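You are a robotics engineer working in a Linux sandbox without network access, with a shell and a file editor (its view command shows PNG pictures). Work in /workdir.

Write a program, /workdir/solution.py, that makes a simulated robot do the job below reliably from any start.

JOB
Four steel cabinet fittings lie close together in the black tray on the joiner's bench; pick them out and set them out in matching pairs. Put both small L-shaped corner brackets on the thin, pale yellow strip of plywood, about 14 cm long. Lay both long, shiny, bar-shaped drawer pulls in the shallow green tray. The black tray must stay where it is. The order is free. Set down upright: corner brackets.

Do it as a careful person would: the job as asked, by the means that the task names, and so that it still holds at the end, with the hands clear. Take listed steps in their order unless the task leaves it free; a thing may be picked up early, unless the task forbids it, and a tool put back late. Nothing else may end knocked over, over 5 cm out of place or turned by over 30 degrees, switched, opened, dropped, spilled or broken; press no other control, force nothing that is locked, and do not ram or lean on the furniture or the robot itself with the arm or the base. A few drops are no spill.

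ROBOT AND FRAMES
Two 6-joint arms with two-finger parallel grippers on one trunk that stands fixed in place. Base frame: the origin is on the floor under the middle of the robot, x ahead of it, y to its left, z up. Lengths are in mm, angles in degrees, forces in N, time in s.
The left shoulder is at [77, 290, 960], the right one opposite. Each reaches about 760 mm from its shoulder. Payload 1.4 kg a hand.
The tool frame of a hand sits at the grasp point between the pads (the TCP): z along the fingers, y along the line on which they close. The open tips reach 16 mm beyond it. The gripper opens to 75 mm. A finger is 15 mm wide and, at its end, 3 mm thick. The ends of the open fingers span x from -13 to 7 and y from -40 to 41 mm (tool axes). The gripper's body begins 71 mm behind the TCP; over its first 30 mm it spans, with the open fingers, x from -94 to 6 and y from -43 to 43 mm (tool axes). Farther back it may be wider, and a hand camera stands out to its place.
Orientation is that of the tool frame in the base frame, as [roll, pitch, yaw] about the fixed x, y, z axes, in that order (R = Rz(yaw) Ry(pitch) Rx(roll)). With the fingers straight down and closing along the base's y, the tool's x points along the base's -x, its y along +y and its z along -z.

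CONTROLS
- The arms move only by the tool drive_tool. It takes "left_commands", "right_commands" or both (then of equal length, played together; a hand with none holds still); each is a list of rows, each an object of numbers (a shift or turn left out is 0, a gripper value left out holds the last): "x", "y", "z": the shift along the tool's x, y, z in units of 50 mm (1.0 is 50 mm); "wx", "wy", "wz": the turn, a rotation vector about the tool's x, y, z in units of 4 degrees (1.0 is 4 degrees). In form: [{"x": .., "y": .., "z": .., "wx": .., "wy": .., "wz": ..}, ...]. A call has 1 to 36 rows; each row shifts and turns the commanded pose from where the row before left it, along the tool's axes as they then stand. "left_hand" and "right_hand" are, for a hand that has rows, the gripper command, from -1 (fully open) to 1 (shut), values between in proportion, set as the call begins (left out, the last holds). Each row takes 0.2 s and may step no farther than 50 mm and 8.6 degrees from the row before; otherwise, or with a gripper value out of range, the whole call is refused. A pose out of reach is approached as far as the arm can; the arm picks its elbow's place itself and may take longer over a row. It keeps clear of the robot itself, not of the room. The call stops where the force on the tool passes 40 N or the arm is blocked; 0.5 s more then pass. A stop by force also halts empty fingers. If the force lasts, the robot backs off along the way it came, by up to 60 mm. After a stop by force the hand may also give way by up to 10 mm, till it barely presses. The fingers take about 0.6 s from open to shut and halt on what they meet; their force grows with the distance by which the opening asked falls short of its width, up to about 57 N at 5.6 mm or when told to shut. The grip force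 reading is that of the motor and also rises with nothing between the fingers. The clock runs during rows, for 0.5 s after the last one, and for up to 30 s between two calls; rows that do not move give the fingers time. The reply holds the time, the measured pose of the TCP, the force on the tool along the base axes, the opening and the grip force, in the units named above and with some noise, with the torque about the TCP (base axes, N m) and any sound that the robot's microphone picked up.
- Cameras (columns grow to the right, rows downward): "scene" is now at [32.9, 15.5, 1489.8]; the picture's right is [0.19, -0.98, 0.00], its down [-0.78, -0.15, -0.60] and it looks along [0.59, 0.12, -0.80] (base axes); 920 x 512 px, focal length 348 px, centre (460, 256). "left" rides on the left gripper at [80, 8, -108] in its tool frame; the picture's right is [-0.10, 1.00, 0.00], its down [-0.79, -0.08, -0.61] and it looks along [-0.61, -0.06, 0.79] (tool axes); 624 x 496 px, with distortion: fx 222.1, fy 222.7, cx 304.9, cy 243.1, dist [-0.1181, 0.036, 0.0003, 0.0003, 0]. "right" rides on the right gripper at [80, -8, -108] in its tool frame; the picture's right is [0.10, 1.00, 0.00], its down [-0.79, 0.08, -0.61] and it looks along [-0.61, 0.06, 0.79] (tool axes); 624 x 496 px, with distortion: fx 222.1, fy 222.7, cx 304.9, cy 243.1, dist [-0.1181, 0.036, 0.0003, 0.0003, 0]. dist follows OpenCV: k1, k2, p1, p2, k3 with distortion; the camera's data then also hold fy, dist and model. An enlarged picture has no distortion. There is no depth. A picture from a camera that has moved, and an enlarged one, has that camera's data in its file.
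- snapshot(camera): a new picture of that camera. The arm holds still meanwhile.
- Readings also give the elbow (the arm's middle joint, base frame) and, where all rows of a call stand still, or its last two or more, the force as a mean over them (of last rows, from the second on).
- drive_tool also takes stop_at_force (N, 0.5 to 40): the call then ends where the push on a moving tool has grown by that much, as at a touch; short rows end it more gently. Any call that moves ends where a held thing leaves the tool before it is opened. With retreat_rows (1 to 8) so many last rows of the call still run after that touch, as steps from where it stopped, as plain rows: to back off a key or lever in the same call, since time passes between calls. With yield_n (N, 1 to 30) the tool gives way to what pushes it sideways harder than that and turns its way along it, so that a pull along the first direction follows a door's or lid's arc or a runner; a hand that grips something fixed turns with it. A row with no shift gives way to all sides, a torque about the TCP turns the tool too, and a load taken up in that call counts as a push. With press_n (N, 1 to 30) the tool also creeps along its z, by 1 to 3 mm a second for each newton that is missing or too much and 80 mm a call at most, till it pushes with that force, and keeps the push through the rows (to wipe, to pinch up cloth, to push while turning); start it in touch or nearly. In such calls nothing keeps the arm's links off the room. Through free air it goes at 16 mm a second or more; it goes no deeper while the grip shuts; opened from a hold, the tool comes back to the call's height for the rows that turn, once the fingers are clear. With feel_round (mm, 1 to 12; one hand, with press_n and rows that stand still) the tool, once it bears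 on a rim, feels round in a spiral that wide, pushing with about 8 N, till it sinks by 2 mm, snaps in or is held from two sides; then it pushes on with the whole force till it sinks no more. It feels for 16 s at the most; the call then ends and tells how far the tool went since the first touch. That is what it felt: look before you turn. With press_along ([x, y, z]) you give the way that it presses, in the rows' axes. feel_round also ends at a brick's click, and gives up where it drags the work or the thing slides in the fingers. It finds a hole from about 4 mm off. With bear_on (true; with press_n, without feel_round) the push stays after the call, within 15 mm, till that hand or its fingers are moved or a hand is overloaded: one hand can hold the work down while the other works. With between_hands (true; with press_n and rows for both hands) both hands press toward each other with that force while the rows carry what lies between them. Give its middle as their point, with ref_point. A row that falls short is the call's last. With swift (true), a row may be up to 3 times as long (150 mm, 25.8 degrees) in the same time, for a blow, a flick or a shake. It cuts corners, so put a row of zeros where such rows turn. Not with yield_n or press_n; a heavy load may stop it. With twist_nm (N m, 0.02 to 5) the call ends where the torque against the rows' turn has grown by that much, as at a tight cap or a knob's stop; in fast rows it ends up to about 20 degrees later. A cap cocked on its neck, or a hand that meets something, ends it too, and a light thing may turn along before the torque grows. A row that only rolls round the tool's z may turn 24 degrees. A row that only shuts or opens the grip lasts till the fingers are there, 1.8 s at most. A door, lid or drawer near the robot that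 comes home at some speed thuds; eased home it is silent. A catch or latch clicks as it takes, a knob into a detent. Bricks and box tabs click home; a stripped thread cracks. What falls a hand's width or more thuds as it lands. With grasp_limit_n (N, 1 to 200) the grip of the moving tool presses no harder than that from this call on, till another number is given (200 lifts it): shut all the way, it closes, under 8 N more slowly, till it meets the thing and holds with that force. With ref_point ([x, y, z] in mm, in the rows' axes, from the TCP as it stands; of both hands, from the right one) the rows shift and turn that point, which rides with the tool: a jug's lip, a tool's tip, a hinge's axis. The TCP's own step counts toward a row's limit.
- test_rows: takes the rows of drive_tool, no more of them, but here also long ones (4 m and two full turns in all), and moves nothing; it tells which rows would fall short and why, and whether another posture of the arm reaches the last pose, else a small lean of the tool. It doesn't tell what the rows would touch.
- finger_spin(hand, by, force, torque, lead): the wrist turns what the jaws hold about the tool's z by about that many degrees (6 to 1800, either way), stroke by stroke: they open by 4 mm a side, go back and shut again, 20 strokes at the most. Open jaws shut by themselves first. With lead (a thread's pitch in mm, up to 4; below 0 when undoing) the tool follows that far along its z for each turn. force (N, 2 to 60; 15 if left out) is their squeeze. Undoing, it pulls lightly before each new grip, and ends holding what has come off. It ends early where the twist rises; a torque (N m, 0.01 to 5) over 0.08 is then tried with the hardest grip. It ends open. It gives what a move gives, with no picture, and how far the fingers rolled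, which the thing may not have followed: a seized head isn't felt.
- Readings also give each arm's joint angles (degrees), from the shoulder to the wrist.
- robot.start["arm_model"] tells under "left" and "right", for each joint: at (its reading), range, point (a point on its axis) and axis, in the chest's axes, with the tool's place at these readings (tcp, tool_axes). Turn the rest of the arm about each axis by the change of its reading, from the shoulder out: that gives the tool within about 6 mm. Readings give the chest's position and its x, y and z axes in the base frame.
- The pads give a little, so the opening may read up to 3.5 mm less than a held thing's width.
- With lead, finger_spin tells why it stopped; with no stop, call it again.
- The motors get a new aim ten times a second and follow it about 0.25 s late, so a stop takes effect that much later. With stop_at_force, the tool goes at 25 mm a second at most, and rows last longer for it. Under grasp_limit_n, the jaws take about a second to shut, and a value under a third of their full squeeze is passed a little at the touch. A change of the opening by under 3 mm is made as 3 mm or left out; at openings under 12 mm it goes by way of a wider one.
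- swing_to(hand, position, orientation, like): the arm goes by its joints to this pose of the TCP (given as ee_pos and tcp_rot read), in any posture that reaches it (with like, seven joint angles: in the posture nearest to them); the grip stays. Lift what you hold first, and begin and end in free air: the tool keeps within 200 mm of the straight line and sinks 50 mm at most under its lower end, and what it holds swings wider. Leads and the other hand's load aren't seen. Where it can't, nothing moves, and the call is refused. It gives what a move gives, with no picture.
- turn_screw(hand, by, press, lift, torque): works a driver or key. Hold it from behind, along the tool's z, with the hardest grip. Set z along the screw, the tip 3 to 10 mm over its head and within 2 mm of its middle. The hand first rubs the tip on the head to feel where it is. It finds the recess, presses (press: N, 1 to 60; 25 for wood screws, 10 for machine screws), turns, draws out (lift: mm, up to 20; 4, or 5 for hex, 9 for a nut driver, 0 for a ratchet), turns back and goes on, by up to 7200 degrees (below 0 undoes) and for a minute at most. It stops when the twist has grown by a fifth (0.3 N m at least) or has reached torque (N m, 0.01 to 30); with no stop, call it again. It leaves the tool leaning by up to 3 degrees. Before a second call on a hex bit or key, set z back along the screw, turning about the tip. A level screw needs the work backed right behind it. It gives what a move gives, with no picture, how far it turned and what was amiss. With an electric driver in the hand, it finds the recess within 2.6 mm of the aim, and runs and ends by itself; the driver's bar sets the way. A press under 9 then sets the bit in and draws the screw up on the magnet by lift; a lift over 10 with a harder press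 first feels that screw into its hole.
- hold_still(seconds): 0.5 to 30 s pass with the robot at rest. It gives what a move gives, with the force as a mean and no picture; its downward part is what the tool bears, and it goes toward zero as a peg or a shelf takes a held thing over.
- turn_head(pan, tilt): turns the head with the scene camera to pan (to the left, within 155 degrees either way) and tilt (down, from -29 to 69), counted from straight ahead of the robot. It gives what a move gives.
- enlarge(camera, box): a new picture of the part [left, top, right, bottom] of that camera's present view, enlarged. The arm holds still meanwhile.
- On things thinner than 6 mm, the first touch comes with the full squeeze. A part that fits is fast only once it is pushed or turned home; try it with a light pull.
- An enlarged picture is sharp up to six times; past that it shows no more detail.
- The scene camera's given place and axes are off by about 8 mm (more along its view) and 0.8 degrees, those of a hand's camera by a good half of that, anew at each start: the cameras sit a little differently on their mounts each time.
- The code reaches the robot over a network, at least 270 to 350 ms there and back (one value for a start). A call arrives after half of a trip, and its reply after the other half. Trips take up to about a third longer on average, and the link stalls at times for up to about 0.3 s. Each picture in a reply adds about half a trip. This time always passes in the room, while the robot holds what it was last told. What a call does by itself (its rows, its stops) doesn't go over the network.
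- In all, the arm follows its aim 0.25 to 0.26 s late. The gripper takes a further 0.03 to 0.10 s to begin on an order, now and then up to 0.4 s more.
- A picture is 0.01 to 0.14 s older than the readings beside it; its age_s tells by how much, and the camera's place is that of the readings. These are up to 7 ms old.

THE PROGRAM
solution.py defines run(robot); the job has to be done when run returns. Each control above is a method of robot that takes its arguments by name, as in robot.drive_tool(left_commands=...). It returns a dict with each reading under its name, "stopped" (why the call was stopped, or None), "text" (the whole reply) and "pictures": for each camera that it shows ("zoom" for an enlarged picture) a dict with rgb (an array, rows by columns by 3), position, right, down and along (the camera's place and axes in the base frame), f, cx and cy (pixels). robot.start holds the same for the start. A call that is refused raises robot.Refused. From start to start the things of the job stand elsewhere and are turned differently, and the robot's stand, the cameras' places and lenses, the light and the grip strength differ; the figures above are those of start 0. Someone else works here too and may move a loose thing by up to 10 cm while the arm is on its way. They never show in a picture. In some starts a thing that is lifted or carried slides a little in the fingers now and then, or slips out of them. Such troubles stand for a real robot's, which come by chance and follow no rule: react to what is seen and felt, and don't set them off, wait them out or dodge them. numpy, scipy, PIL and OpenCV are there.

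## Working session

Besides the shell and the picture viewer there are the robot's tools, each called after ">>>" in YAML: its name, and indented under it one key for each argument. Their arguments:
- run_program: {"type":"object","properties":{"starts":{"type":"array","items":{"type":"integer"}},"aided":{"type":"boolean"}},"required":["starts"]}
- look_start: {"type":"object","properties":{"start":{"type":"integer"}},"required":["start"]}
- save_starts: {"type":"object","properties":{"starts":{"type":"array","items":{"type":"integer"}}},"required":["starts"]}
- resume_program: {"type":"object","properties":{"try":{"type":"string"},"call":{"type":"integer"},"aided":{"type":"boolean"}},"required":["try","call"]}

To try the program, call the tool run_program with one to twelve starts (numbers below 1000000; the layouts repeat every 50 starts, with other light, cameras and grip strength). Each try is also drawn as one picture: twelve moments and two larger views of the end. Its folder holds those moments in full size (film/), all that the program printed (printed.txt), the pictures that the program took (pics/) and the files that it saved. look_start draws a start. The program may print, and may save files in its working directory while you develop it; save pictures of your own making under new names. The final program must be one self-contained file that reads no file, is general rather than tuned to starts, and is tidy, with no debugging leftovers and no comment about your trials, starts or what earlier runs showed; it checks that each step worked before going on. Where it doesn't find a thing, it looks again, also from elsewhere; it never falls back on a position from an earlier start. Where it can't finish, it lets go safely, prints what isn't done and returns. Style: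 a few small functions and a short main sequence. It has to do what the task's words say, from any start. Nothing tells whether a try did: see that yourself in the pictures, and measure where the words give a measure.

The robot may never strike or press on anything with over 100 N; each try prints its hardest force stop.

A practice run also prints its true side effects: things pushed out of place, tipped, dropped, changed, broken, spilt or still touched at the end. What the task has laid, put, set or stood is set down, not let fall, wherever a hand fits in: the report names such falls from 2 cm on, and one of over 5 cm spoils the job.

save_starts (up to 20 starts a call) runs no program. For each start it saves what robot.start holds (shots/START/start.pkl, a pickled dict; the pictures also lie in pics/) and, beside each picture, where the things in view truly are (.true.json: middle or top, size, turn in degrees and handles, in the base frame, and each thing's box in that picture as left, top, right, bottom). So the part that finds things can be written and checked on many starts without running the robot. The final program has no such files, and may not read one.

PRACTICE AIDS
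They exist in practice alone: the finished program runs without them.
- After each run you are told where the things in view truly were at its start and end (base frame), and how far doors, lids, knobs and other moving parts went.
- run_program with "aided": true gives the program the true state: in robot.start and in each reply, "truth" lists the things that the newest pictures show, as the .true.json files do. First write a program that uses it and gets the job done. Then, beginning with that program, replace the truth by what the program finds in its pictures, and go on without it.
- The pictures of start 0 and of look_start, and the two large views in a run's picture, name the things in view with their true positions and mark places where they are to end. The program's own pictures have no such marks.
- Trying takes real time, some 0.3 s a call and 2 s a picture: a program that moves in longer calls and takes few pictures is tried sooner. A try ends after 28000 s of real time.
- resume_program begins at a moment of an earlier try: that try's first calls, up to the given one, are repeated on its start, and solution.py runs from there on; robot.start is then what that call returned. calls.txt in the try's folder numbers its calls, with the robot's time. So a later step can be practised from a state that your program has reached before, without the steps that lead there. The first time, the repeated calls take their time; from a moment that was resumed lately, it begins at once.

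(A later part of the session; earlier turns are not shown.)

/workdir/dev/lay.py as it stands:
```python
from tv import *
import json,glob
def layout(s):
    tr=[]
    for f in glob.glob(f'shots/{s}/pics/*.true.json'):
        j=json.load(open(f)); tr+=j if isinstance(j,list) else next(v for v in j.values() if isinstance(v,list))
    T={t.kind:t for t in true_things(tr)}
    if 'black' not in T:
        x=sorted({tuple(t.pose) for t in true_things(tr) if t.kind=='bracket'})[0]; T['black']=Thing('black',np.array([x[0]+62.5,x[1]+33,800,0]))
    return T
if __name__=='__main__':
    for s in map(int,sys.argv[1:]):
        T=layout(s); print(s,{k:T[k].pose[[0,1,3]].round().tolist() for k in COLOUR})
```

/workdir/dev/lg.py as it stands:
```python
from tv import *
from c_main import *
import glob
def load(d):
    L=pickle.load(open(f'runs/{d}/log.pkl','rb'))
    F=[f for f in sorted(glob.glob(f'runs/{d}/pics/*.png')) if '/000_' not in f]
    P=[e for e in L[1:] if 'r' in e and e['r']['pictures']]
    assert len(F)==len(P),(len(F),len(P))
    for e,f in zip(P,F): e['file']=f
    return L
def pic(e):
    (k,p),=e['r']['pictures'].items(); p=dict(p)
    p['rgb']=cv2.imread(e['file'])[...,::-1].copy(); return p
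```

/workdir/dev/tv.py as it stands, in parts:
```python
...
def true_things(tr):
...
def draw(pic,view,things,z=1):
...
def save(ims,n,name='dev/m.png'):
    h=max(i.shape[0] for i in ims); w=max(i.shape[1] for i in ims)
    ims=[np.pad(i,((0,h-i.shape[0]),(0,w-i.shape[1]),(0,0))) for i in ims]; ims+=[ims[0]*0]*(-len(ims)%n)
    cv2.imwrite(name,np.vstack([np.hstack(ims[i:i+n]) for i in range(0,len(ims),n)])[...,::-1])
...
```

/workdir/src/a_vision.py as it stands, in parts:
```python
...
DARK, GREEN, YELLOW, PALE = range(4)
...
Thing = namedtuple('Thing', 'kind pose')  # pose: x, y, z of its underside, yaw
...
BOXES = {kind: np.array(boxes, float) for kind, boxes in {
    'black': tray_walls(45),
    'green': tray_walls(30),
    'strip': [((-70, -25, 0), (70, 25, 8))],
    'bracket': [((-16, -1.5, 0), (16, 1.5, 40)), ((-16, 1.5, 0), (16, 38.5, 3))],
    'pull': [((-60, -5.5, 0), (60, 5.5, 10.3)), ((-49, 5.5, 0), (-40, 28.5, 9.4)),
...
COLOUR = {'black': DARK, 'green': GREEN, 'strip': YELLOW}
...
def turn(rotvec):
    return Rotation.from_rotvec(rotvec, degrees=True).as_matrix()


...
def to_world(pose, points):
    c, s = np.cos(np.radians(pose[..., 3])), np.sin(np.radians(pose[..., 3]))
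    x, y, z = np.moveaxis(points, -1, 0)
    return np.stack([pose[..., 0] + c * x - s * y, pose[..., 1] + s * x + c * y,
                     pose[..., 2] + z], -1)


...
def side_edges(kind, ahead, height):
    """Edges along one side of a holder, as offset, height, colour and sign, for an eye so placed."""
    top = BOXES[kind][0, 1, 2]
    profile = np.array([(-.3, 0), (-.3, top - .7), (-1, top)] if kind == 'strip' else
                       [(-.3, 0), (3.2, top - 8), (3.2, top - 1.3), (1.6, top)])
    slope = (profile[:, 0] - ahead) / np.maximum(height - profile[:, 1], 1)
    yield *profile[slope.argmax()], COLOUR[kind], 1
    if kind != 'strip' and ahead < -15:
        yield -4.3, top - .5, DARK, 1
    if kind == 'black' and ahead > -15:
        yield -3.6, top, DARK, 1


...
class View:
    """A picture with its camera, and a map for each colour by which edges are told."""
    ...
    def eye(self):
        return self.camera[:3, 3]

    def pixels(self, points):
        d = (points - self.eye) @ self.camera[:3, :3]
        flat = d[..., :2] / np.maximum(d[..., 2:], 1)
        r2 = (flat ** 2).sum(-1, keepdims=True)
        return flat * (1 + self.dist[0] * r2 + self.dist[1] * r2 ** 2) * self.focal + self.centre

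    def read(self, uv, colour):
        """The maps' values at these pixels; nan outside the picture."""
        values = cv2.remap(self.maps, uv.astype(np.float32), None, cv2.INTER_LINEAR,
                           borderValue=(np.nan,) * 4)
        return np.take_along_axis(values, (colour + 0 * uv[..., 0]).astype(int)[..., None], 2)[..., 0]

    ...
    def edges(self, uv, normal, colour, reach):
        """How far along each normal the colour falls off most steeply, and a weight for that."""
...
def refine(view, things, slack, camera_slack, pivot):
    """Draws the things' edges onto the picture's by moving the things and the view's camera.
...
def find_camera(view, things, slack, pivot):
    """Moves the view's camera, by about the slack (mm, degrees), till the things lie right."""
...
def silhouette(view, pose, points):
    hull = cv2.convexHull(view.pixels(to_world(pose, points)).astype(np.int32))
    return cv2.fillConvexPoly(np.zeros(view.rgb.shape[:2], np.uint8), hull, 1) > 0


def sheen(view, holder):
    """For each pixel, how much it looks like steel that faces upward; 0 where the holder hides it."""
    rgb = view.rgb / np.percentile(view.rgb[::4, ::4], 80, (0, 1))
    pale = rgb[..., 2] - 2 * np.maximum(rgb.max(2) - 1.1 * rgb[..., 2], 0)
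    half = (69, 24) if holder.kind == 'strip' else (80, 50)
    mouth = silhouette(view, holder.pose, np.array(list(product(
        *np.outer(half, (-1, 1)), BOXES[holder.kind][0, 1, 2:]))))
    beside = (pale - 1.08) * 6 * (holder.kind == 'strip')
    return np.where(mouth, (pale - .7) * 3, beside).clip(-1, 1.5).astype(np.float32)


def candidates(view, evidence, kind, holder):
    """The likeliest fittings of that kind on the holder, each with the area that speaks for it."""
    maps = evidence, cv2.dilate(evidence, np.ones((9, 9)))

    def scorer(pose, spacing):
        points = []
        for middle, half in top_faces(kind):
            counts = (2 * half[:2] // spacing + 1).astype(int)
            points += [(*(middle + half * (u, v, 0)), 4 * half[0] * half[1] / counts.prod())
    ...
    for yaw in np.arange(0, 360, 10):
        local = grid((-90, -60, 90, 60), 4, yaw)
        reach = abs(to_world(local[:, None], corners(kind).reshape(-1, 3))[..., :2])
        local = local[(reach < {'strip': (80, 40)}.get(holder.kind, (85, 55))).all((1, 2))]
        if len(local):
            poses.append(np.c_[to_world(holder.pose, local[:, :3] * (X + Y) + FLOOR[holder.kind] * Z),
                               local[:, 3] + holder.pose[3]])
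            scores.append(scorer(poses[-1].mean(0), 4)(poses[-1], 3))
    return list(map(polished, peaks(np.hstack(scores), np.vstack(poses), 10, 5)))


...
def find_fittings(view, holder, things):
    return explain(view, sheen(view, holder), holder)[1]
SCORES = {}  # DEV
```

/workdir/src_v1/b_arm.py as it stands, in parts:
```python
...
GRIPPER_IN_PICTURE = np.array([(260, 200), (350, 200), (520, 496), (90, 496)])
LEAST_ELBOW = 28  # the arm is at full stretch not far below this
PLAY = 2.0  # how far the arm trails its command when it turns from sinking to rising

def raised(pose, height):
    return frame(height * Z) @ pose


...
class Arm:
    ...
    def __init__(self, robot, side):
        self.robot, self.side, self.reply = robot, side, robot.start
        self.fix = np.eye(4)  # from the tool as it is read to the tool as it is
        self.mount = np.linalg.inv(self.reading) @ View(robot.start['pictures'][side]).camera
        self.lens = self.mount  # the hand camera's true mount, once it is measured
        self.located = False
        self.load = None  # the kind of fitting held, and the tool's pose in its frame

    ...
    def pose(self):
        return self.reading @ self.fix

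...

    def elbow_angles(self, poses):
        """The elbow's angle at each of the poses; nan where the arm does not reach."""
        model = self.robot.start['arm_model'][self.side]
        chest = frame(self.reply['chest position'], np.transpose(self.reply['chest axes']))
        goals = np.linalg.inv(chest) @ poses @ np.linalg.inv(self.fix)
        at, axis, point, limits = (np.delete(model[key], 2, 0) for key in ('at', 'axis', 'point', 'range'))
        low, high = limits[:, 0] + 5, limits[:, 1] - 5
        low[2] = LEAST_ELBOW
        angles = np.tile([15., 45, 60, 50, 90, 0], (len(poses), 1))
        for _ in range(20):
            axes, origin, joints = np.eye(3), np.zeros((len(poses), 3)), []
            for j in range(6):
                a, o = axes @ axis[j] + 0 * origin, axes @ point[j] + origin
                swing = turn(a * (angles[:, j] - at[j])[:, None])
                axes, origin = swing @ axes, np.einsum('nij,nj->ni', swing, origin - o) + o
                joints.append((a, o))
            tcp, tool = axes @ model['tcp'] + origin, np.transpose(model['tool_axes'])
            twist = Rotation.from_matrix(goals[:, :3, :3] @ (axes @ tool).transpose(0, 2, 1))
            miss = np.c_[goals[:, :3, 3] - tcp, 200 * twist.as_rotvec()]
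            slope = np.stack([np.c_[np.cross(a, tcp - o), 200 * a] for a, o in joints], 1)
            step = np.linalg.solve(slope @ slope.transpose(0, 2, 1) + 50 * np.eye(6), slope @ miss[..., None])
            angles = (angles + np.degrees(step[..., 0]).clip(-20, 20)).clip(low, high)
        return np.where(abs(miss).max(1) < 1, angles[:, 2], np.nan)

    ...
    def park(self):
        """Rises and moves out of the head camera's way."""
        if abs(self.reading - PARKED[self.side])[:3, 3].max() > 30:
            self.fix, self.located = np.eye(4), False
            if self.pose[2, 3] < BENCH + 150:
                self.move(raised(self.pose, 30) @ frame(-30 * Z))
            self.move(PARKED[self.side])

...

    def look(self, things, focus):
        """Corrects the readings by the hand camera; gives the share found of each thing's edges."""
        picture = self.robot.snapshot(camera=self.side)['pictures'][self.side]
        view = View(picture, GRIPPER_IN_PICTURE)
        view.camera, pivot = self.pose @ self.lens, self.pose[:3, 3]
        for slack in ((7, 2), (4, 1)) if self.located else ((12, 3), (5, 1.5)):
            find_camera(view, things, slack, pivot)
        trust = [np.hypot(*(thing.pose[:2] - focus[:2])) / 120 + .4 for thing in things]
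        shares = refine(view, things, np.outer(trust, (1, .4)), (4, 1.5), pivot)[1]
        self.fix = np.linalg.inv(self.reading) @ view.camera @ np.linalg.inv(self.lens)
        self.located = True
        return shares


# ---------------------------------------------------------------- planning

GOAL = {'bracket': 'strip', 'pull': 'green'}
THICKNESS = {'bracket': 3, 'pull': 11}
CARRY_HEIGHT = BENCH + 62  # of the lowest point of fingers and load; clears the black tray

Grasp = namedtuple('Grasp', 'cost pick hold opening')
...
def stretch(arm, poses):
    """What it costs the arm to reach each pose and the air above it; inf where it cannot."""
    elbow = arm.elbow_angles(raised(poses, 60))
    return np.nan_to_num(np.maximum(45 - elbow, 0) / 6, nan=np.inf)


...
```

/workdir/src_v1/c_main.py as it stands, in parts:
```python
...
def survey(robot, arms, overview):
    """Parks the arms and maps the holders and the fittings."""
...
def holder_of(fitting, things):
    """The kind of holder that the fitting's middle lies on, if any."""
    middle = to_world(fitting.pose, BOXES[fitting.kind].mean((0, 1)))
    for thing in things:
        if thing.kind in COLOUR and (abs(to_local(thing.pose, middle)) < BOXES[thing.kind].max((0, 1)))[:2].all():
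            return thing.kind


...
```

```bash
cd /workdir && python3 - <<'EOF'
s=open('src/a_vision.py').read()
s=s.replace("""    yield *profile[slope.argmax()], COLOUR[kind], 1
""","""    if kind == 'strip' and ahead > height / 5:
        yield -.3, 5.5, DARK, -1
    else:
        yield *profile[slope.argmax()], COLOUR[kind], 1
""")
open('src/a_vision.py','w').write(s)
EOF
cat > dev/t10.py <<'EOF'
# replays surveys offline on logged pictures
from lg import *
import a_vision as A
from multiprocessing import Pool
class Rb:
    def __init__(s,P): s.P=list(P)
    def enlarge(s,**kw): return {'pictures':{'zoom':pic(s.P.pop(0))}}
def work(d):
    L=load(d); ov=next(e for e in L if e['call']=='snapshot' and e['kw']['camera']=='scene'); out=[]
    idx=[i for i,e in enumerate(L) if e['call']=='enlarge' and e['kw']['camera']=='scene']
    for k in range(0,len(idx)-3,4):
        if k//4 not in (0,2,4): continue
        P=[L[i] for i in idx[k:k+4]]; th=survey(Rb(P),[],View(pic(ov)))
        T=true_things(P[0]['r']['truth']); H={t.kind:t for t in T if t.kind in COLOUR}; M={t.kind:t for t in th if t.kind in COLOUR}
        o=d+' '
        for f in th:
            if f.kind in GOAL:
                h=holder_of(f,th)
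                if h not in H: o+='%s? '%f.kind[0]; continue
                loc=lambda t,hh,yaw: np.r_[(t.pose-hh.pose)[:3]@turn(yaw*Z),0]
                dy=(M[h].pose[3]-H[h].pose[3]+90)%180-90
                e=min((loc(f,M[h],dy)-loc(t,H[h],0) for t in T if t.kind==f.kind),key=np.linalg.norm)
                o+='%s%s(%.1f,%.1f) '%(f.kind[0],h[0],e[0],e[1])
        out.append(o)
    return out
if __name__=='__main__':
    for r in Pool(2).map(work,[d[5:] for d in sorted(glob.glob('runs/'+sys.argv[1]))]): print('\n'.join(r))
EOF
time python3 dev/t10.py '010*'
```

```text
010_start0 p? p? b? b? 
010_start0 pg(-0.6,-2.5) p? b? bs(-1.5,-0.0) 
010_start0 pg(-0.3,-0.9) pg(-0.4,-2.8) bs(-0.5,-0.0) bs(-0.4,-0.0) 
010_start17 p? p? b? b? 
010_start17 pg(0.4,-2.5) p? b? bs(-0.3,0.8) 
010_start17 pg(-0.4,0.4) pg(0.5,-2.3) bs(-0.4,0.9) bs(-0.4,-0.3) 
010_start26 p? p? b? b? 
010_start26 pg(-0.7,-1.3) p? b? bs(-1.3,0.6) 
010_start26 pg(-0.6,-1.4) pg(-0.8,0.4) b? bs(-1.4,-0.2) 
010_start29 p? p? b? b? 
010_start29 pg(-1.1,1.0) p? b? bs(19.5,-35.1) 
010_start29 pg(-1.4,1.0) pg(-1.2,0.4) bs(-0.6,0.1) bs(-0.8,-0.4) 
010_start3 p? p? b? b? 
010_start3 pg(-0.1,-1.6) p? b? bs(-0.9,0.7) 
010_start3 pg(-0.1,-1.5) pg(-0.9,1.3) bs(-1.3,0.8) bs(-0.4,0.5) 
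010_start36 p? p? b? b? 
010_start36 pg(-0.2,0.6) p? b? bs(-0.5,0.1) 
010_start36 pg(-0.2,0.6) pg(-1.1,0.9) bs(-0.1,-0.0) bs(-0.6,0.0) 
010_start5 p? p? b? b? 
010_start5 pg(-0.4,-0.7) p? b? bs(-0.4,0.6) 
010_start5 pg(-0.8,0.1) p? bs(-0.5,0.6) 
010_start8 pb(-0.3,0.7) pb(-0.3,0.6) bb(-0.3,-0.1) bb(-0.2,0.6) bs(-18.6,-188.9) 
010_start8 pg(-0.4,-3.0) pb(-0.2,0.5) bb(-0.0,-1.4) bs(-0.2,-0.4) 
010_start8 pg(-0.4,-2.4) pg(-0.9,-0.0) bs(0.6,0.2) bs(-0.0,-0.4) 
real	1m10.392s
user	2m15.275s
sys	0m0.681s
```

```bash
cd /workdir && cat > dev/t11.py <<'EOF'
from t10 import *
import c_main as C
ims=[]
for a in sys.argv[1:]:
    d,k,j=a.split(':'); k=int(k)*4; L=load(d); ov=next(e for e in L if e['call']=='snapshot' and e['kw']['camera']=='scene')
    idx=[i for i,e in enumerate(L) if e['call']=='enlarge' and e['kw']['camera']=='scene']
    got=[]
    def ff(view,holder,things):
        F=A.find_fittings(view,holder,things); got.append((view,holder,F)); return F
    C.find_fittings=ff
    P=[L[i] for i in idx[k:k+4]]; th=survey(Rb(P),[],View(pic(ov)))
    v,h,F=got[int(j)]; print([(f.kind,round(A.SCORES[id(f)][0])) for f in F])
    e=((sheen(v,h)+1)*100).astype(np.uint8)
    ims+=[cv2.resize(x,None,fx=.7,fy=.7) for x in (draw(pic(P[1+int(j)]),v,F+[h]),np.dstack([e]*3))]
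save(ims,2)
EOF
python3 dev/t11.py 010_start8:0:2 010_start29:2:2 010_start36:0:1
```

```text
[('bracket', 158)]
[('bracket', 861)]
[('pull', 1103), ('pull', 1079), ('bracket', 397), ('bracket', 163)]
```

View /workdir/dev/m.png

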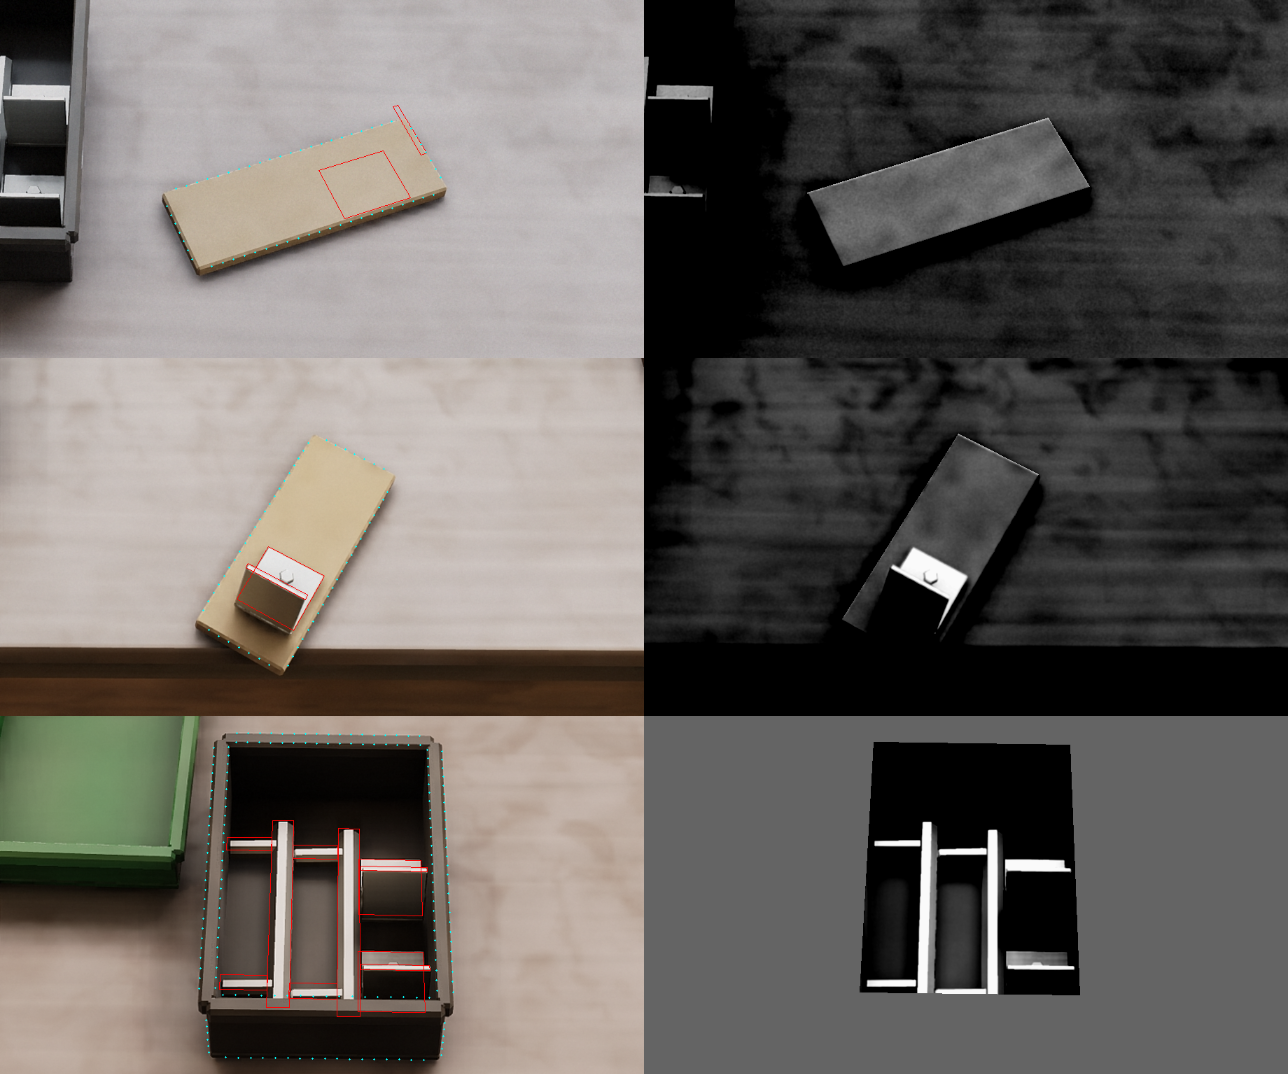

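```bash
cd /workdir && python3 - <<'EOF'
s=open('src/a_vision.py').read()
a=s.index("    half = (69, 24)"); b=s.index("def candidates(")
s=s[:a]+'''    if holder.kind == 'strip':
        return np.clip((pale - 1.06) * 8, -1, 1.5).astype(np.float32)
    mouth = np.array(list(product((-80, 80), (-50, 50), BOXES[holder.kind][0, 1, 2:])))
    return (np.clip((pale - .7) * 3, -1, 1.5) * silhouette(view, holder.pose, mouth)).astype(np.float32)


'''+s[b:]
s=s.replace("np.vstack(poses), 10, 5)))","np.vstack(poses), 10, 7)))")
open('src/a_vision.py','w').write(s)
s=open('dev/t10.py').read()
s=s.replace("if h not in H: o+='%s? '%f.kind[0]; continue","if h not in H: o+='%s%.0f '%(f.kind[0],A.SCORES[id(f)][0]); continue").replace("'%s%s(%.1f,%.1f) '%(f.kind[0],h[0],e[0],e[1])","'%s%s%.0f(%.1f,%.1f) '%(f.kind[0],h[0],A.SCORES[id(f)][0],e[0],e[1])").replace("not in (0,2,4)","not in (0,1,2,3,4)")
open('dev/t10.py','w').write(s)
EOF
time python3 dev/t10.py '010*'
```

```text
010_start0 p1074 p1135 b319 b307 
010_start0 pg1258(-0.6,-2.4) p1068 b322 b307 
010_start0 pg1259(-0.5,-2.1) p1091 b403 bs841(-1.4,-0.0) 
010_start0 pg1226(-0.3,-0.8) pg1256(-0.5,-3.0) b409 bs839(-1.4,-0.1) 
010_start0 pg1254(-0.5,-3.1) pg1226(-0.3,-0.9) bs744(-0.4,-0.0) bs727(-0.3,0.2) 
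010_start17 p1120 p1098 b390 b240 
010_start17 pg1274(0.4,-2.5) p1108 b387 b229 
010_start17 pg1274(0.4,-2.5) p1091 b556 bs1573(-0.4,0.8) 
010_start17 pg1273(0.5,-2.5) pg1230(-0.4,0.4) b520 bs1579(-0.4,0.7) 
010_start17 pg1274(0.5,-2.4) pg1232(-0.3,0.4) bs1499(-0.5,0.9) bs602(-0.4,-0.2) 
010_start26 p1154 p1149 b487 b444 
010_start26 pg1199(-0.6,-1.4) p1142 b483 b423 
010_start26 pg1198(-0.6,-1.5) p1151 b487 bs318(-1.2,0.6) 
010_start26 pg1191(-0.7,0.4) pg1199(-0.5,-1.6) b415 bs309(-1.4,-0.3) 
010_start26 pg1073(-4.4,4.5) pg1084(-4.9,1.8) b420 bs222(1.3,-1.3) 
010_start29 p1141 p1131 b477 b286 
010_start29 p1134 p1143 b476 bs568(-0.7,-0.6) 
010_start29 pg1207(-1.1,0.8) p1141 b468 bs568(-0.6,-0.5) 
010_start29 pg1208(-1.1,0.3) pg1211(-1.3,1.0) b472 bs530(-0.6,-0.4) 
010_start29 pg1208(-1.1,0.2) pg1212(-1.4,1.0) bs1408(-0.7,-0.1) bs530(-0.7,-0.4) 
010_start3 p1149 p1130 b476 b224 
010_start3 p1144 p1156 b478 bs599(-0.8,0.5) 
010_start3 pg1258(-0.1,-1.5) p1147 b488 bs605(-0.8,0.5) 
010_start3 pg1251(-0.1,-1.6) p1118 bs559(-0.2,-0.1) bs308(-1.2,0.3) 
010_start3 pg1208(-0.9,1.2) pg1249(-0.1,-1.5) bs563(-0.1,-0.1) bs310(-1.3,0.4) 
010_start36 p1103 p1079 b397 b163 
010_start36 p1107 p1083 b400 bs719(-0.5,-0.1) 
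010_start36 pg1192(-0.2,0.6) p1094 b413 bs716(-0.6,-0.2) 
010_start36 pg1189(-0.2,0.6) p1101 bs1477(0.1,0.0) bs719(-0.5,-0.0) 
010_start36 pg1208(-1.0,0.9) pg1193(-0.2,0.6) bs1478(0.1,0.0) bs720(-0.6,-0.1) 
010_start5 p1084 p1093 b473 b218 
010_start5 p1085 p1096 b474 
010_start5 pg1204(-0.4,-0.6) p1090 b479 
010_start5 pg1203(-0.3,-0.7) p1061 
010_start5 pg1201(-0.8,0.1) p1060 
010_start8 pb1131(-0.4,0.6) pb1124(-0.3,0.6) bb467(-0.2,0.3) bb396(-0.1,-1.1) 
010_start8 pg1258(-0.4,-2.9) pb1117(-0.2,1.3) bb454(-1.3,-0.3) bb396(-0.0,-0.3) 
010_start8 pg1258(-0.3,-3.0) pb1123(-0.2,0.5) bb633(-0.0,0.1) bs653(-0.1,-0.4) 
010_start8 pg1241(-0.4,-2.4) pg1207(-1.0,0.1) bb621(-1.1,0.5) bs655(-0.1,-0.4) 
010_start8 pg1244(-0.4,-2.4) pg1209(-0.9,-0.1) bs856(0.5,0.2) bs645(-0.0,-0.5) 
real	2m24.283s
user	4m41.800s
sys	0m1.193s
```

```bash
cd /workdir && python3 dev/t11.py 010_start5:1:2 010_start3:3:2 010_start5:3:2
```

```text
[]
[('bracket', 559), ('bracket', 308)]
[]
```

View /workdir/dev/m.png

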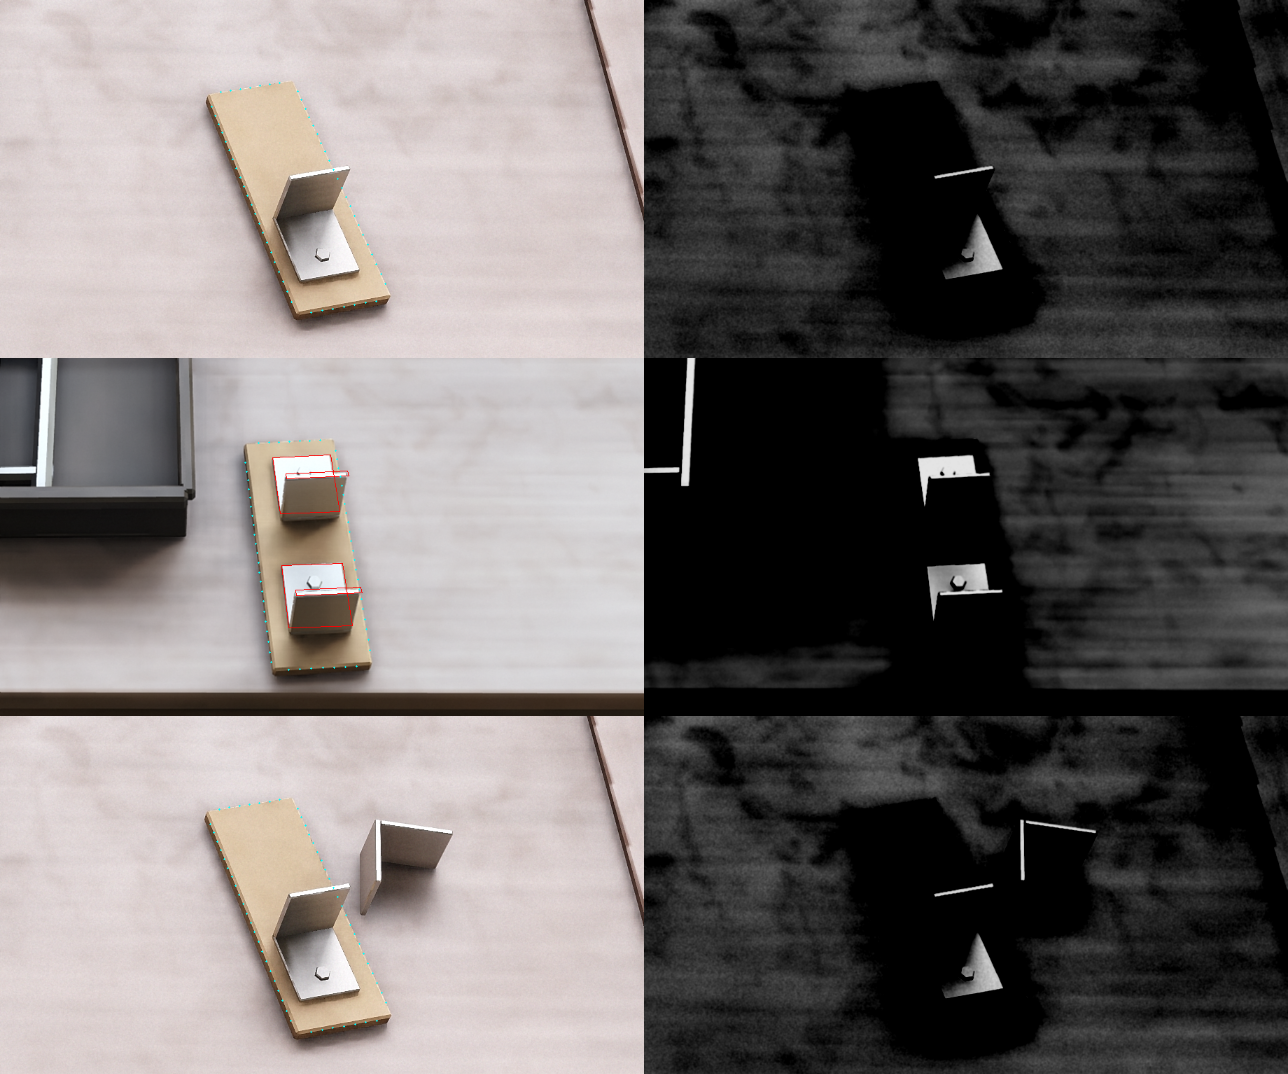

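```bash
cd /workdir && python3 - <<'EOF'
s=open('src/a_vision.py').read()
a=s.index("    pale = rgb[..., 2]"); b=s.index("def candidates(")
s=s[:a]+'''    pale = rgb[..., 2] - 2 * np.maximum(rgb.max(2) - 1.02 * rgb[..., 2], 0)
    x, y = (68, 23) if holder.kind == 'strip' else (80, 50)
    mouth = np.array(list(product((-x, x), (-y, y), BOXES[holder.kind][0, 1, 2:])))
    beside = (pale - 1.06) * 8 * (holder.kind == 'strip')
    return np.where(silhouette(view, holder.pose, mouth), (pale - .7) * 3, beside).clip(-1, 1.5).astype(np.float32)


'''+s[b:]
open('src/a_vision.py','w').write(s)
EOF
cat > dev/t12.py <<'EOF'
from lay import *
o=[]
for s in range(50):
    st=pickle.load(open(f'shots/{s}/start.pkl','rb')); v=View(st['pictures']['scene']); T=layout(s)
    if 'strip' not in T: continue
    t=T['strip']; uv=v.pixels(to_world(t.pose,np.array([[x,0,8.] for x in range(-50,51,10)]))).round().astype(int)
    c=uv.mean(0).astype(int); ref=np.percentile(v.rgb[c[1]-30:c[1]+30,c[0]-50:c[0]+50],80,(0,1))
    rgb=v.rgb[uv[:,1],uv[:,0]]/ref; rgb=rgb[rgb.max(1)/rgb[:,2]>1.08]
    if len(rgb)>3: o.append((s,round(float(np.median(rgb[:,2]-2*np.maximum(rgb.max(1)-1.02*rgb[:,2],0))),2)))
print(sorted(o,key=lambda x:-x[1]))
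EOF
python3 dev/t12.py; sed -i 's/not in (0,1,2,3,4)/not in (0,2,3)/' dev/t10.py; time python3 dev/t10.py '010*'
```

```text
[(31, 0.8), (26, 0.7), (37, 0.69), (32, 0.65), (39, 0.61), (13, 0.57), (19, 0.57), (48, 0.57), (12, 0.56), (46, 0.56), (27, 0.51), (35, 0.51), (22, 0.49), (24, 0.43), (34, 0.42), (29, 0.35), (40, 0.14), (45, 0.13), (10, 0.12), (2, 0.11), (5, 0.11), (30, 0.1), (11, 0.09), (33, 0.09), (0, 0.08), (9, 0.08), (18, 0.08), (25, 0.08), (47, 0.08), (6, 0.07), (15, 0.07), (20, 0.07), (23, 0.07), (43, 0.07), (49, 0.07), (1, 0.06), (16, 0.05)]
010_start0 p1074 p1137 b319 b308 
010_start0 pg1258(-0.6,-2.5) p1091 b403 bs855(-1.5,-0.1) 
010_start0 pg1253(-0.5,-3.0) pg1223(-0.5,-0.6) b409 bs855(-1.5,-0.1) 
010_start17 p1127 p1119 b393 b243 
010_start17 pg1273(0.4,-2.5) p1091 b554 bs1680(-0.4,1.0) 
010_start17 pg1272(0.4,-2.6) pg1226(-0.4,0.4) b516 bs1680(-0.5,0.9) 
010_start26 p1155 p1149 b490 b443 
010_start26 pg1195(-0.6,-1.4) p1151 b487 bs325(-1.4,-0.2) 
010_start26 pg1184(-0.8,0.4) pg1194(-0.6,-1.5) b415 bs345(-1.3,0.6) 
010_start29 p1130 p1141 b478 b285 
010_start29 pg1207(-1.1,0.9) p1140 b468 bs859(-0.6,-0.4) 
010_start29 pg1211(-1.3,0.9) pg1208(-1.2,0.3) b473 bs847(-0.6,-0.5) 
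010_start3 p1127 p1150 b478 b225 
010_start3 pg1256(-0.0,-1.6) p1148 b488 bs893(-0.9,0.8) 
010_start3 pg1249(-0.1,-1.6) p1119 bs793(-1.4,0.6) bs751(-0.4,0.2) 
010_start36 p1100 p1078 b400 b165 
010_start36 pg1185(-0.3,0.7) p1096 b418 bs772(-0.7,0.2) 
010_start36 pg1181(-0.3,0.6) p1098 bs1582(-0.0,-0.0) bs773(-0.8,0.1) 
010_start5 p1081 p1092 b473 b213 
010_start5 pg1203(-0.8,0.1) p1090 b478 bs607(-0.4,0.5) 
010_start5 pg1201(-0.4,-0.6) p1061 bs615(-0.5,0.6) 
010_start8 pb1132(-0.4,0.7) pb1122(-0.1,0.6) bb457(-0.3,-1.2) bb396(-0.1,-1.0) 
010_start8 pg1258(-0.3,-3.0) pb1121(-0.3,0.4) bb634(-0.0,0.1) bs1010(-0.2,-0.2) 
010_start8 pg1240(-0.4,-2.4) pg1204(-0.9,0.0) bb621(-1.1,0.6) bs1009(-0.3,-0.3) 
real	1m36.318s
user	3m2.573s
sys	0m0.658s
```

```bash
cd /workdir && python3 - <<'EOF'
s=open('src/a_vision.py').read()
a=s.index("    mouth = np.array(list(product((-x, x)"); b=s.index("def candidates(")
s=s[:a]+'''    mouth = silhouette(view, holder.pose, np.array(list(product((-x, x), (-y, y), BOXES[holder.kind][0, 1, 2:]))))
    within = (pale - max(.7, np.median(pale[mouth]) + .15)) * 3
    beside = (pale - 1.06) * 8 * (holder.kind == 'strip')
    return np.where(mouth, within, beside).clip(-1, 1.5).astype(np.float32)


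'''+s[b:]
open('src/a_vision.py','w').write(s)

s=open('src/b_arm.py').read()
s=s.replace("        self.located = False\n","").replace("self.fix, self.located = np.eye(4), False","self.fix = np.eye(4)")
s=s.replace('''    def elbow_angles(self, poses):
        """The elbow's angle at each of the poses; nan where the arm does not reach."""''','''    def postures(self, poses):
        """The six joint angles at each of the poses; nan where the arm does not reach."""''')
s=s.replace("        low[2] = LEAST_ELBOW\n","        low[2], low[5], high[5] = LEAST_ELBOW, -MOST_ROLL, MOST_ROLL\n")
s=s.replace("np.where(abs(miss).max(1) < 1, angles[:, 2], np.nan)","np.where(abs(miss).max(1, keepdims=True) < 1, angles, np.nan)")
s=s.replace("PLAY = 2.0 ","MOST_ROLL = 95\nPLAY = 1.6 ")
a=s.index("    def look(self"); b=s.index("# ---------------------------------------------------------------- planning")
s=s[:a]+'''    def look(self, things, focus):
        """Corrects the readings by the hand camera; gives the share found of each thing's edges."""
        view = View(self.robot.snapshot(camera=self.side)['pictures'][self.side], GRIPPER_IN_PICTURE)
        pivot, fits = self.pose[:3, 3], []
        trust = np.array([np.hypot(*(thing.pose[:2] - focus[:2])) / 120 + .4 for thing in things])
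        weight = [(thing.kind in COLOUR) + .3 for thing in things] / trust
        for searches in ((), ((4, 1),), ((8, 2), (4, 1)), ((13, 3), (5, 1.5))):
            view.camera = self.pose @ self.lens
            for slack in searches:
                find_camera(view, things, slack, pivot)
            shares = refine(view, things, np.outer(trust, (1, .4)), (4, 1.5), pivot)[1]
            fits.append((shares, view.camera))
        shares, camera = max(fits, key=lambda fit: fit[0] @ weight)
        FITS[:] = fits  # DEV
        self.fix = np.linalg.inv(self.reading) @ camera @ np.linalg.inv(self.lens)
        return shares
FITS = []  # DEV


'''+s[b:]
s=s.replace('''    elbow = arm.elbow_angles(raised(poses, 60))
    return np.nan_to_num(np.maximum(45 - elbow, 0) / 6, nan=np.inf)''','''    elbow, roll = arm.postures(raised(poses, 60))[:, [2, 5]].T
    return np.nan_to_num(np.maximum(45 - elbow, 0) / 6 + (roll / 60) ** 2, nan=np.inf)''')
open('src/b_arm.py','w').write(s)
EOF
cat > dev/t13.py <<'EOF'
# replays looks offline
from lg import *
import b_arm as B
from multiprocessing import Pool
class Rb:
    def __init__(s,e): s.e=e
    def snapshot(s,camera): return {'pictures':{camera:pic(s.e)}}
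class FA(Arm):
    def __init__(s,e,k):
        s.robot,s.side,s.lens,s.fix,s.r=Rb(e),k['side'],k['lens'],np.eye(4),k['before']
    reading=property(lambda s:s.r)
def work(d):
    L=load(d); out=[]
    for i,k in enumerate(L):
        if k['call']=='look':
            a=FA(L[i-1],k); th=[Thing(*t) for t in k['things']]; t0=time.time(); sh=a.look(th,k['focus'])
            j=int(np.argmin([np.hypot(*(t.pose[:2]-k['focus'][:2])) for t in th[:3]])); f=[n for n,t in enumerate(th) if abs(t.pose[:2]-k['focus'][:2]).max()<.1]
            P=[(c@np.linalg.inv(a.lens))[:3,3]-a.pose[:3,3] for s,c in B.FITS]
            out.append('%s:%d %s %s fit %s vs old %s | %s %.1fs'%(d[4:],L[i-1]['n'],th[j].kind,sh[:3].round(2),'%s %.2f'%(th[f[0]].kind,sh[f[0]]) if f else '',(a.pose-k['after'])[:3,3].round(1),' '.join('%.2f/%.0f'%(s[j],np.linalg.norm(p)) for (s,c),p in zip(B.FITS,P)),time.time()-t0))
    return out
if __name__=='__main__':
    for r in Pool(2).map(work,sys.argv[1:]): print('\n'.join(r))
EOF
time python3 dev/t13.py 010_start0 010_start3 010_start8 010_start36
```

```text
start0:24 black [0.75 0.72 0.93] fit pull 0.92 vs old [ 0. -0. -0.] | 0.27/14 0.72/0 0.72/0 0.72/0 4.0s
start0:27 black [0.63 0.71 0.92] fit pull 0.93 vs old [ 0.1 -0.  -0.1] | 0.71/0 0.71/0 0.71/0 0.71/0 3.6s
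start0:42 green [0.76 0.64 0.  ] fit  vs old [-0.  -0.1  0. ] | 0.76/2 0.76/0 0.76/0 0.76/0 3.2s
start0:45 green [0.72 0.64 0.  ] fit  vs old [ 0.  -0.  -0.1] | 0.72/0 0.71/0 0.72/0 0.71/0 3.2s
start0:62 black [0.68 0.63 0.  ] fit bracket 0.48 vs old [-0.  -0.1  0.1] | 0.27/21 0.63/0 0.63/0 0.63/0 2.8s
start0:65 black [0.69 0.78 0.  ] fit bracket 0.44 vs old [-0.  -0.2  0.1] | 0.77/0 0.78/0 0.78/0 0.78/0 2.5s
start0:76 strip [0.76 0.74 0.98] fit  vs old [0.1 0.1 0. ] | 0.22/5 0.98/0 0.98/0 0.98/0 2.6s
start0:78 strip [0.76 0.81 0.98] fit  vs old [ 0.3  0.3 -0. ] | 0.98/0 0.98/0 0.98/0 0.98/0 2.8s
start0:98 black [0.72 0.64 0.85] fit pull 0.89 vs old [ 0.  -0.1 -0. ] | 0.31/11 0.64/0 0.64/0 0.64/0 3.4s
start0:101 black [0.68 0.63 0.87] fit pull 0.97 vs old [ 0.2 -0.1 -0.2] | 0.62/0 0.63/0 0.63/0 0.63/0 3.6s
start0:114 green [0.87 0.67 0.82] fit  vs old [ 0.  0. -0.] | 0.87/0 0.87/0 0.87/0 0.87/0 3.5s
start0:117 green [0.87 0.67 0.44] fit  vs old [-0.1 -0.   0. ] | 0.87/0 0.87/0 0.87/0 0.87/0 3.5s
start0:134 black [0.62 0.73 0.  ] fit bracket 0.57 vs old [-0.2  0.2 -0.1] | 0.14/15 0.74/0 0.73/0 0.73/0 3.2s
start0:137 black [0.02 0.77 0.  ] fit bracket 0.44 vs old [-0.   0.1 -0. ] | 0.67/3 0.77/0 0.77/0 0.77/0 2.7s
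start0:149 strip [0.65 0.7  0.97] fit  vs old [ 0.6  0.3 -0.1] | 0.14/14 0.97/0 0.97/0 0.96/0 2.6s
start0:151 strip [0.67 0.7  0.79] fit  vs old [0.9 0.4 0. ] | 0.79/0 0.79/0 0.79/0 0.80/1 2.5s
start3:24 black [0.55 0.68 0.92] fit bracket 0.39 vs old [-0.1 -0.4 -0.1] | 0.37/15 0.68/0 0.68/0 0.68/0 3.3s
start3:27 black [0.78 0.73 0.97] fit bracket 0.27 vs old [-0.7  0.6 -2.3] | 0.73/0 0.73/2 0.72/2 0.71/3 3.0s
start3:41 strip [0.68 0.71 0.97] fit  vs old [ 0.3  0.9 -1.2] | 0.97/0 0.97/0 0.97/0 0.97/0 2.8s
start3:44 strip [0.66 0.69 0.95] fit  vs old [-0.3  0.4 -0.3] | 0.95/0 0.95/0 0.95/0 0.95/0 3.0s
start3:61 black [0.69 0.73 0.93] fit pull 0.88 vs old [ 0.1  0.  -0. ] | 0.46/9 0.73/0 0.73/0 0.73/0 3.6s
start3:66 black [0.72 0.73 0.96] fit pull 0.96 vs old [ 0.2 -0.1 -0.1] | 0.73/0 0.73/0 0.73/0 0.73/0 3.5s
start3:79 green [0.81 0.55 0.32] fit  vs old [-0.1 -0.   0. ] | 0.30/6 0.81/0 0.81/0 0.81/0 3.3s
start3:82 green [0.69 0.68 0.  ] fit  vs old [-0.1  0.1  0. ] | 0.69/0 0.69/0 0.69/0 0.69/0 3.0s
start3:101 black [0.   0.74 0.74] fit bracket 0.64 vs old [ 0.6 -0.1  0.1] | 0.47/8 0.74/0 0.74/0 0.74/0 3.7s
start3:104 black [0.   0.52 0.37] fit bracket 0.59 vs old [-0.5 -3.9 -4.6] | 0.52/0 0.50/1 0.49/1 0.25/28 3.7s
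start3:117 strip [0.   0.55 0.75] fit  vs old [0.3 0.3 0.1] | 0.70/3 0.75/0 0.75/0 0.75/0 4.0s
start3:119 strip [0.   0.66 0.8 ] fit  vs old [ 0.5 -0.5  0.1] | 0.79/2 0.80/2 0.79/0 0.80/0 3.5s
start3:140 black [0.83 0.79 0.72] fit pull 0.82 vs old [-0.1  0.2  0.1] | 0.60/15 0.79/0 0.79/0 0.79/0 4.3s
start3:143 black [0.81 0.74 0.62] fit pull 0.89 vs old [ 0.3 -0.  -0.2] | 0.74/0 0.71/0 0.71/0 0.71/0 3.8s
start3:156 green [0.89 0.67 0.43] fit  vs old [ 0. -0. -0.] | 0.37/4 0.89/0 0.89/0 0.89/0 3.5s
start3:159 green [0.88 0.64 0.11] fit  vs old [ 0.1  0.  -0. ] | 0.88/0 0.88/0 0.88/0 0.88/0 4.0s
start8:24 black [0.75 0.66 0.87] fit pull 0.82 vs old [ 0.1 -0.1  0. ] | 0.17/12 0.66/0 0.66/0 0.66/0 4.6s
start8:27 black [0.74 0.62 0.93] fit pull 0.94 vs old [ 0.  -0.1  0.1] | 0.62/0 0.62/0 0.62/0 0.62/0 4.3s
start8:40 green [0.68 0.58 0.  ] fit  vs old [-0.1  0.  -0. ] | 0.51/5 0.67/1 0.68/0 0.68/0 3.4s
start8:43 green [0.68 0.57 0.  ] fit  vs old [ 0.2 -0.  -0.1] | 0.68/0 0.68/0 0.68/0 0.68/0 3.3s
start8:60 black [0.   0.8  0.94] fit bracket 0.81 vs old [-0.1  0.  -0. ] | 0.20/8 0.80/0 0.80/0 0.80/0 4.3s
start8:64 black [0.17 0.64 0.  ] fit bracket 0.60 vs old [3.2 0.8 0.7] | 0.61/2 0.61/2 0.64/0 0.64/0 3.7s
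start8:76 strip [0.79 0.76 0.91] fit  vs old [-0.  0. -0.] | 0.00/14 0.91/0 0.91/0 0.91/0 2.6s
start8:78 strip [0.   0.   0.97] fit  vs old [-3.5 -2.1 -1.5] | 0.77/11 0.77/12 0.96/3 0.97/0 3.6s
start8:96 black [0.8  0.68 0.97] fit pull 0.88 vs old [ 0.2 -0.3 -0.1] | 0.54/8 0.68/0 0.68/0 0.68/0 3.7s
start8:100 black [0.71 0.61 0.99] fit pull 0.94 vs old [ 0. -0. -0.] | 0.61/0 0.61/0 0.61/0 0.61/0 3.7s
start8:114 green [0.86 0.6  0.49] fit  vs old [ 0.1 -0.1 -0. ] | 0.86/0 0.86/0 0.86/0 0.86/0 4.2s
start8:117 green [0.83 0.56 0.15] fit  vs old [ 0.  -0.1 -0. ] | 0.83/0 0.83/0 0.83/0 0.83/0 4.2s
start8:134 black [0.64 0.69 0.52] fit bracket 0.56 vs old [-0.2  0.2 -0.2] | 0.19/20 0.69/0 0.68/0 0.68/1 3.1s
start8:138 black [0.66 0.8  0.49] fit bracket 0.17 vs old [ 0.   0.1 -0.1] | 0.80/0 0.79/0 0.80/2 0.79/0 3.1s
start8:153 strip [0.77 0.82 0.9 ] fit  vs old [ 0.   0.2 -0.1] | 0.71/6 0.90/0 0.90/0 0.90/0 3.4s
start8:155 strip [0.85 0.77 0.83] fit  vs old [ 0.   0.3 -0.1] | 0.83/0 0.83/0 0.83/0 0.83/0 3.0s
start36:24 black [0.62 0.65 0.  ] fit bracket 0.88 vs old [0.  0.5 0.2] | 0.13/9 0.65/1 0.65/1 0.65/0 3.7s
start36:27 black [0.72 0.65 0.  ] fit bracket 0.50 vs old [ 0.1 -0.3  0.2] | 0.65/0 0.63/1 0.57/9 0.57/9 3.4s
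start36:38 strip [0.75 0.78 0.98] fit  vs old [-1.2  0.6 -0.4] | 0.98/0 0.74/8 0.98/1 0.98/1 2.8s
start36:40 strip [0.63 0.77 0.98] fit  vs old [0.1 0.1 0. ] | 0.98/0 0.98/0 0.98/0 0.98/0 2.5s
start36:58 black [0.79 0.64 0.95] fit pull 0.89 vs old [-0.1  0.1 -0. ] | 0.18/10 0.64/0 0.64/0 0.64/0 3.4s
start36:61 black [0.82 0.67 0.92] fit pull 0.86 vs old [-0.1  0.1 -0. ] | 0.67/0 0.67/0 0.67/0 0.67/0 3.1s
start36:75 green [0.75 0.7  0.  ] fit  vs old [-1.1 -0.3  0.1] | 0.58/6 0.75/0 0.75/0 0.75/0 3.2s
start36:77 green [0.78 0.73 0.  ] fit  vs old [-0.  -0.1  0.1] | 0.77/0 0.77/0 0.78/0 0.77/0 2.7s
start36:97 black [0.72 0.66 0.  ] fit bracket 0.88 vs old [-0.  -0.4 -0. ] | 0.28/13 0.66/0 0.66/0 0.66/0 3.5s
start36:100 black [0.75 0.71 0.  ] fit bracket 0.58 vs old [0.  0.1 0. ] | 0.71/0 0.71/0 0.71/0 0.71/0 4.3s
start36:111 strip [0.68 0.7  0.95] fit  vs old [0.6 0.2 0.1] | 0.00/18 0.95/0 0.94/1 0.94/1 4.3s
start36:114 strip [0.72 0.83 0.77] fit  vs old [1.  0.2 0.2] | 0.76/1 0.77/0 0.76/1 0.77/0 3.6s
start36:132 black [0.77 0.61 0.73] fit pull 0.91 vs old [-0. -0.  0.] | 0.13/15 0.61/0 0.61/0 0.61/0 3.5s
start36:136 black [0.8  0.62 0.66] fit pull 0.78 vs old [ 0.1 -0.   0. ] | 0.61/0 0.62/0 0.61/0 0.62/0 3.5s
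start36:151 green [0.83 0.63 0.  ] fit  vs old [-0. -0. -0.] | 0.51/3 0.83/0 0.83/0 0.83/0 3.9s
start36:153 green [0.68 0.68 0.  ] fit  vs old [-0.1  0.   0. ] | 0.67/0 0.68/0 0.68/0 0.67/0 3.0s
real	1m50.945s
user	3m26.182s
sys	0m2.060s
```

```bash
cd /workdir && cat > dev/t14.py <<'EOF'
from t13 import *
ims=[]
for x in sys.argv[1:]:
    d,n=x.split(':'); L=load(d); i=next(i for i,e in enumerate(L) if e.get('n')==int(n)); k=L[i+1]
    a=FA(L[i],k); th=[Thing(*t) for t in k['things']]; sh=a.look(th,k['focus']); p=pic(L[i]); v=View(p); v.camera=a.pose@a.lens
    print(x,sh.round(2),(a.pose-k['before'])[:3,3].round(1))
    ims.append(draw(p,v,th,2)[100:640,250:1000])
save(ims,2)
EOF
python3 dev/t14.py 010_start3:104 010_start8:64 010_start8:138 010_start36:27
```

```text
010_start3:104 [0.   0.51 0.36 0.   0.65 0.98 0.31] [0.8 2.5 0.3]
010_start8:64 [0.15 0.61 0.   0.   0.63 0.6  0.49] [-0.8 -0.3 -0.1]
010_start8:138 [0.66 0.8  0.49 0.   0.07 0.17 0.  ] [-0.   0.1 -2. ]
010_start36:27 [0.72 0.64 0.   0.5  0.43 0.56 0.47] [-1.9  2.2 -0.5]/workdir/dev/tv.py:26: RuntimeWarning: invalid value encountered in cast
  cv2.polylines(im,[np.round((view.pixels(to_world(t.pose,c))+.5)*z-.5).astype(np.int32)],True,(255,0,0),1)
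```

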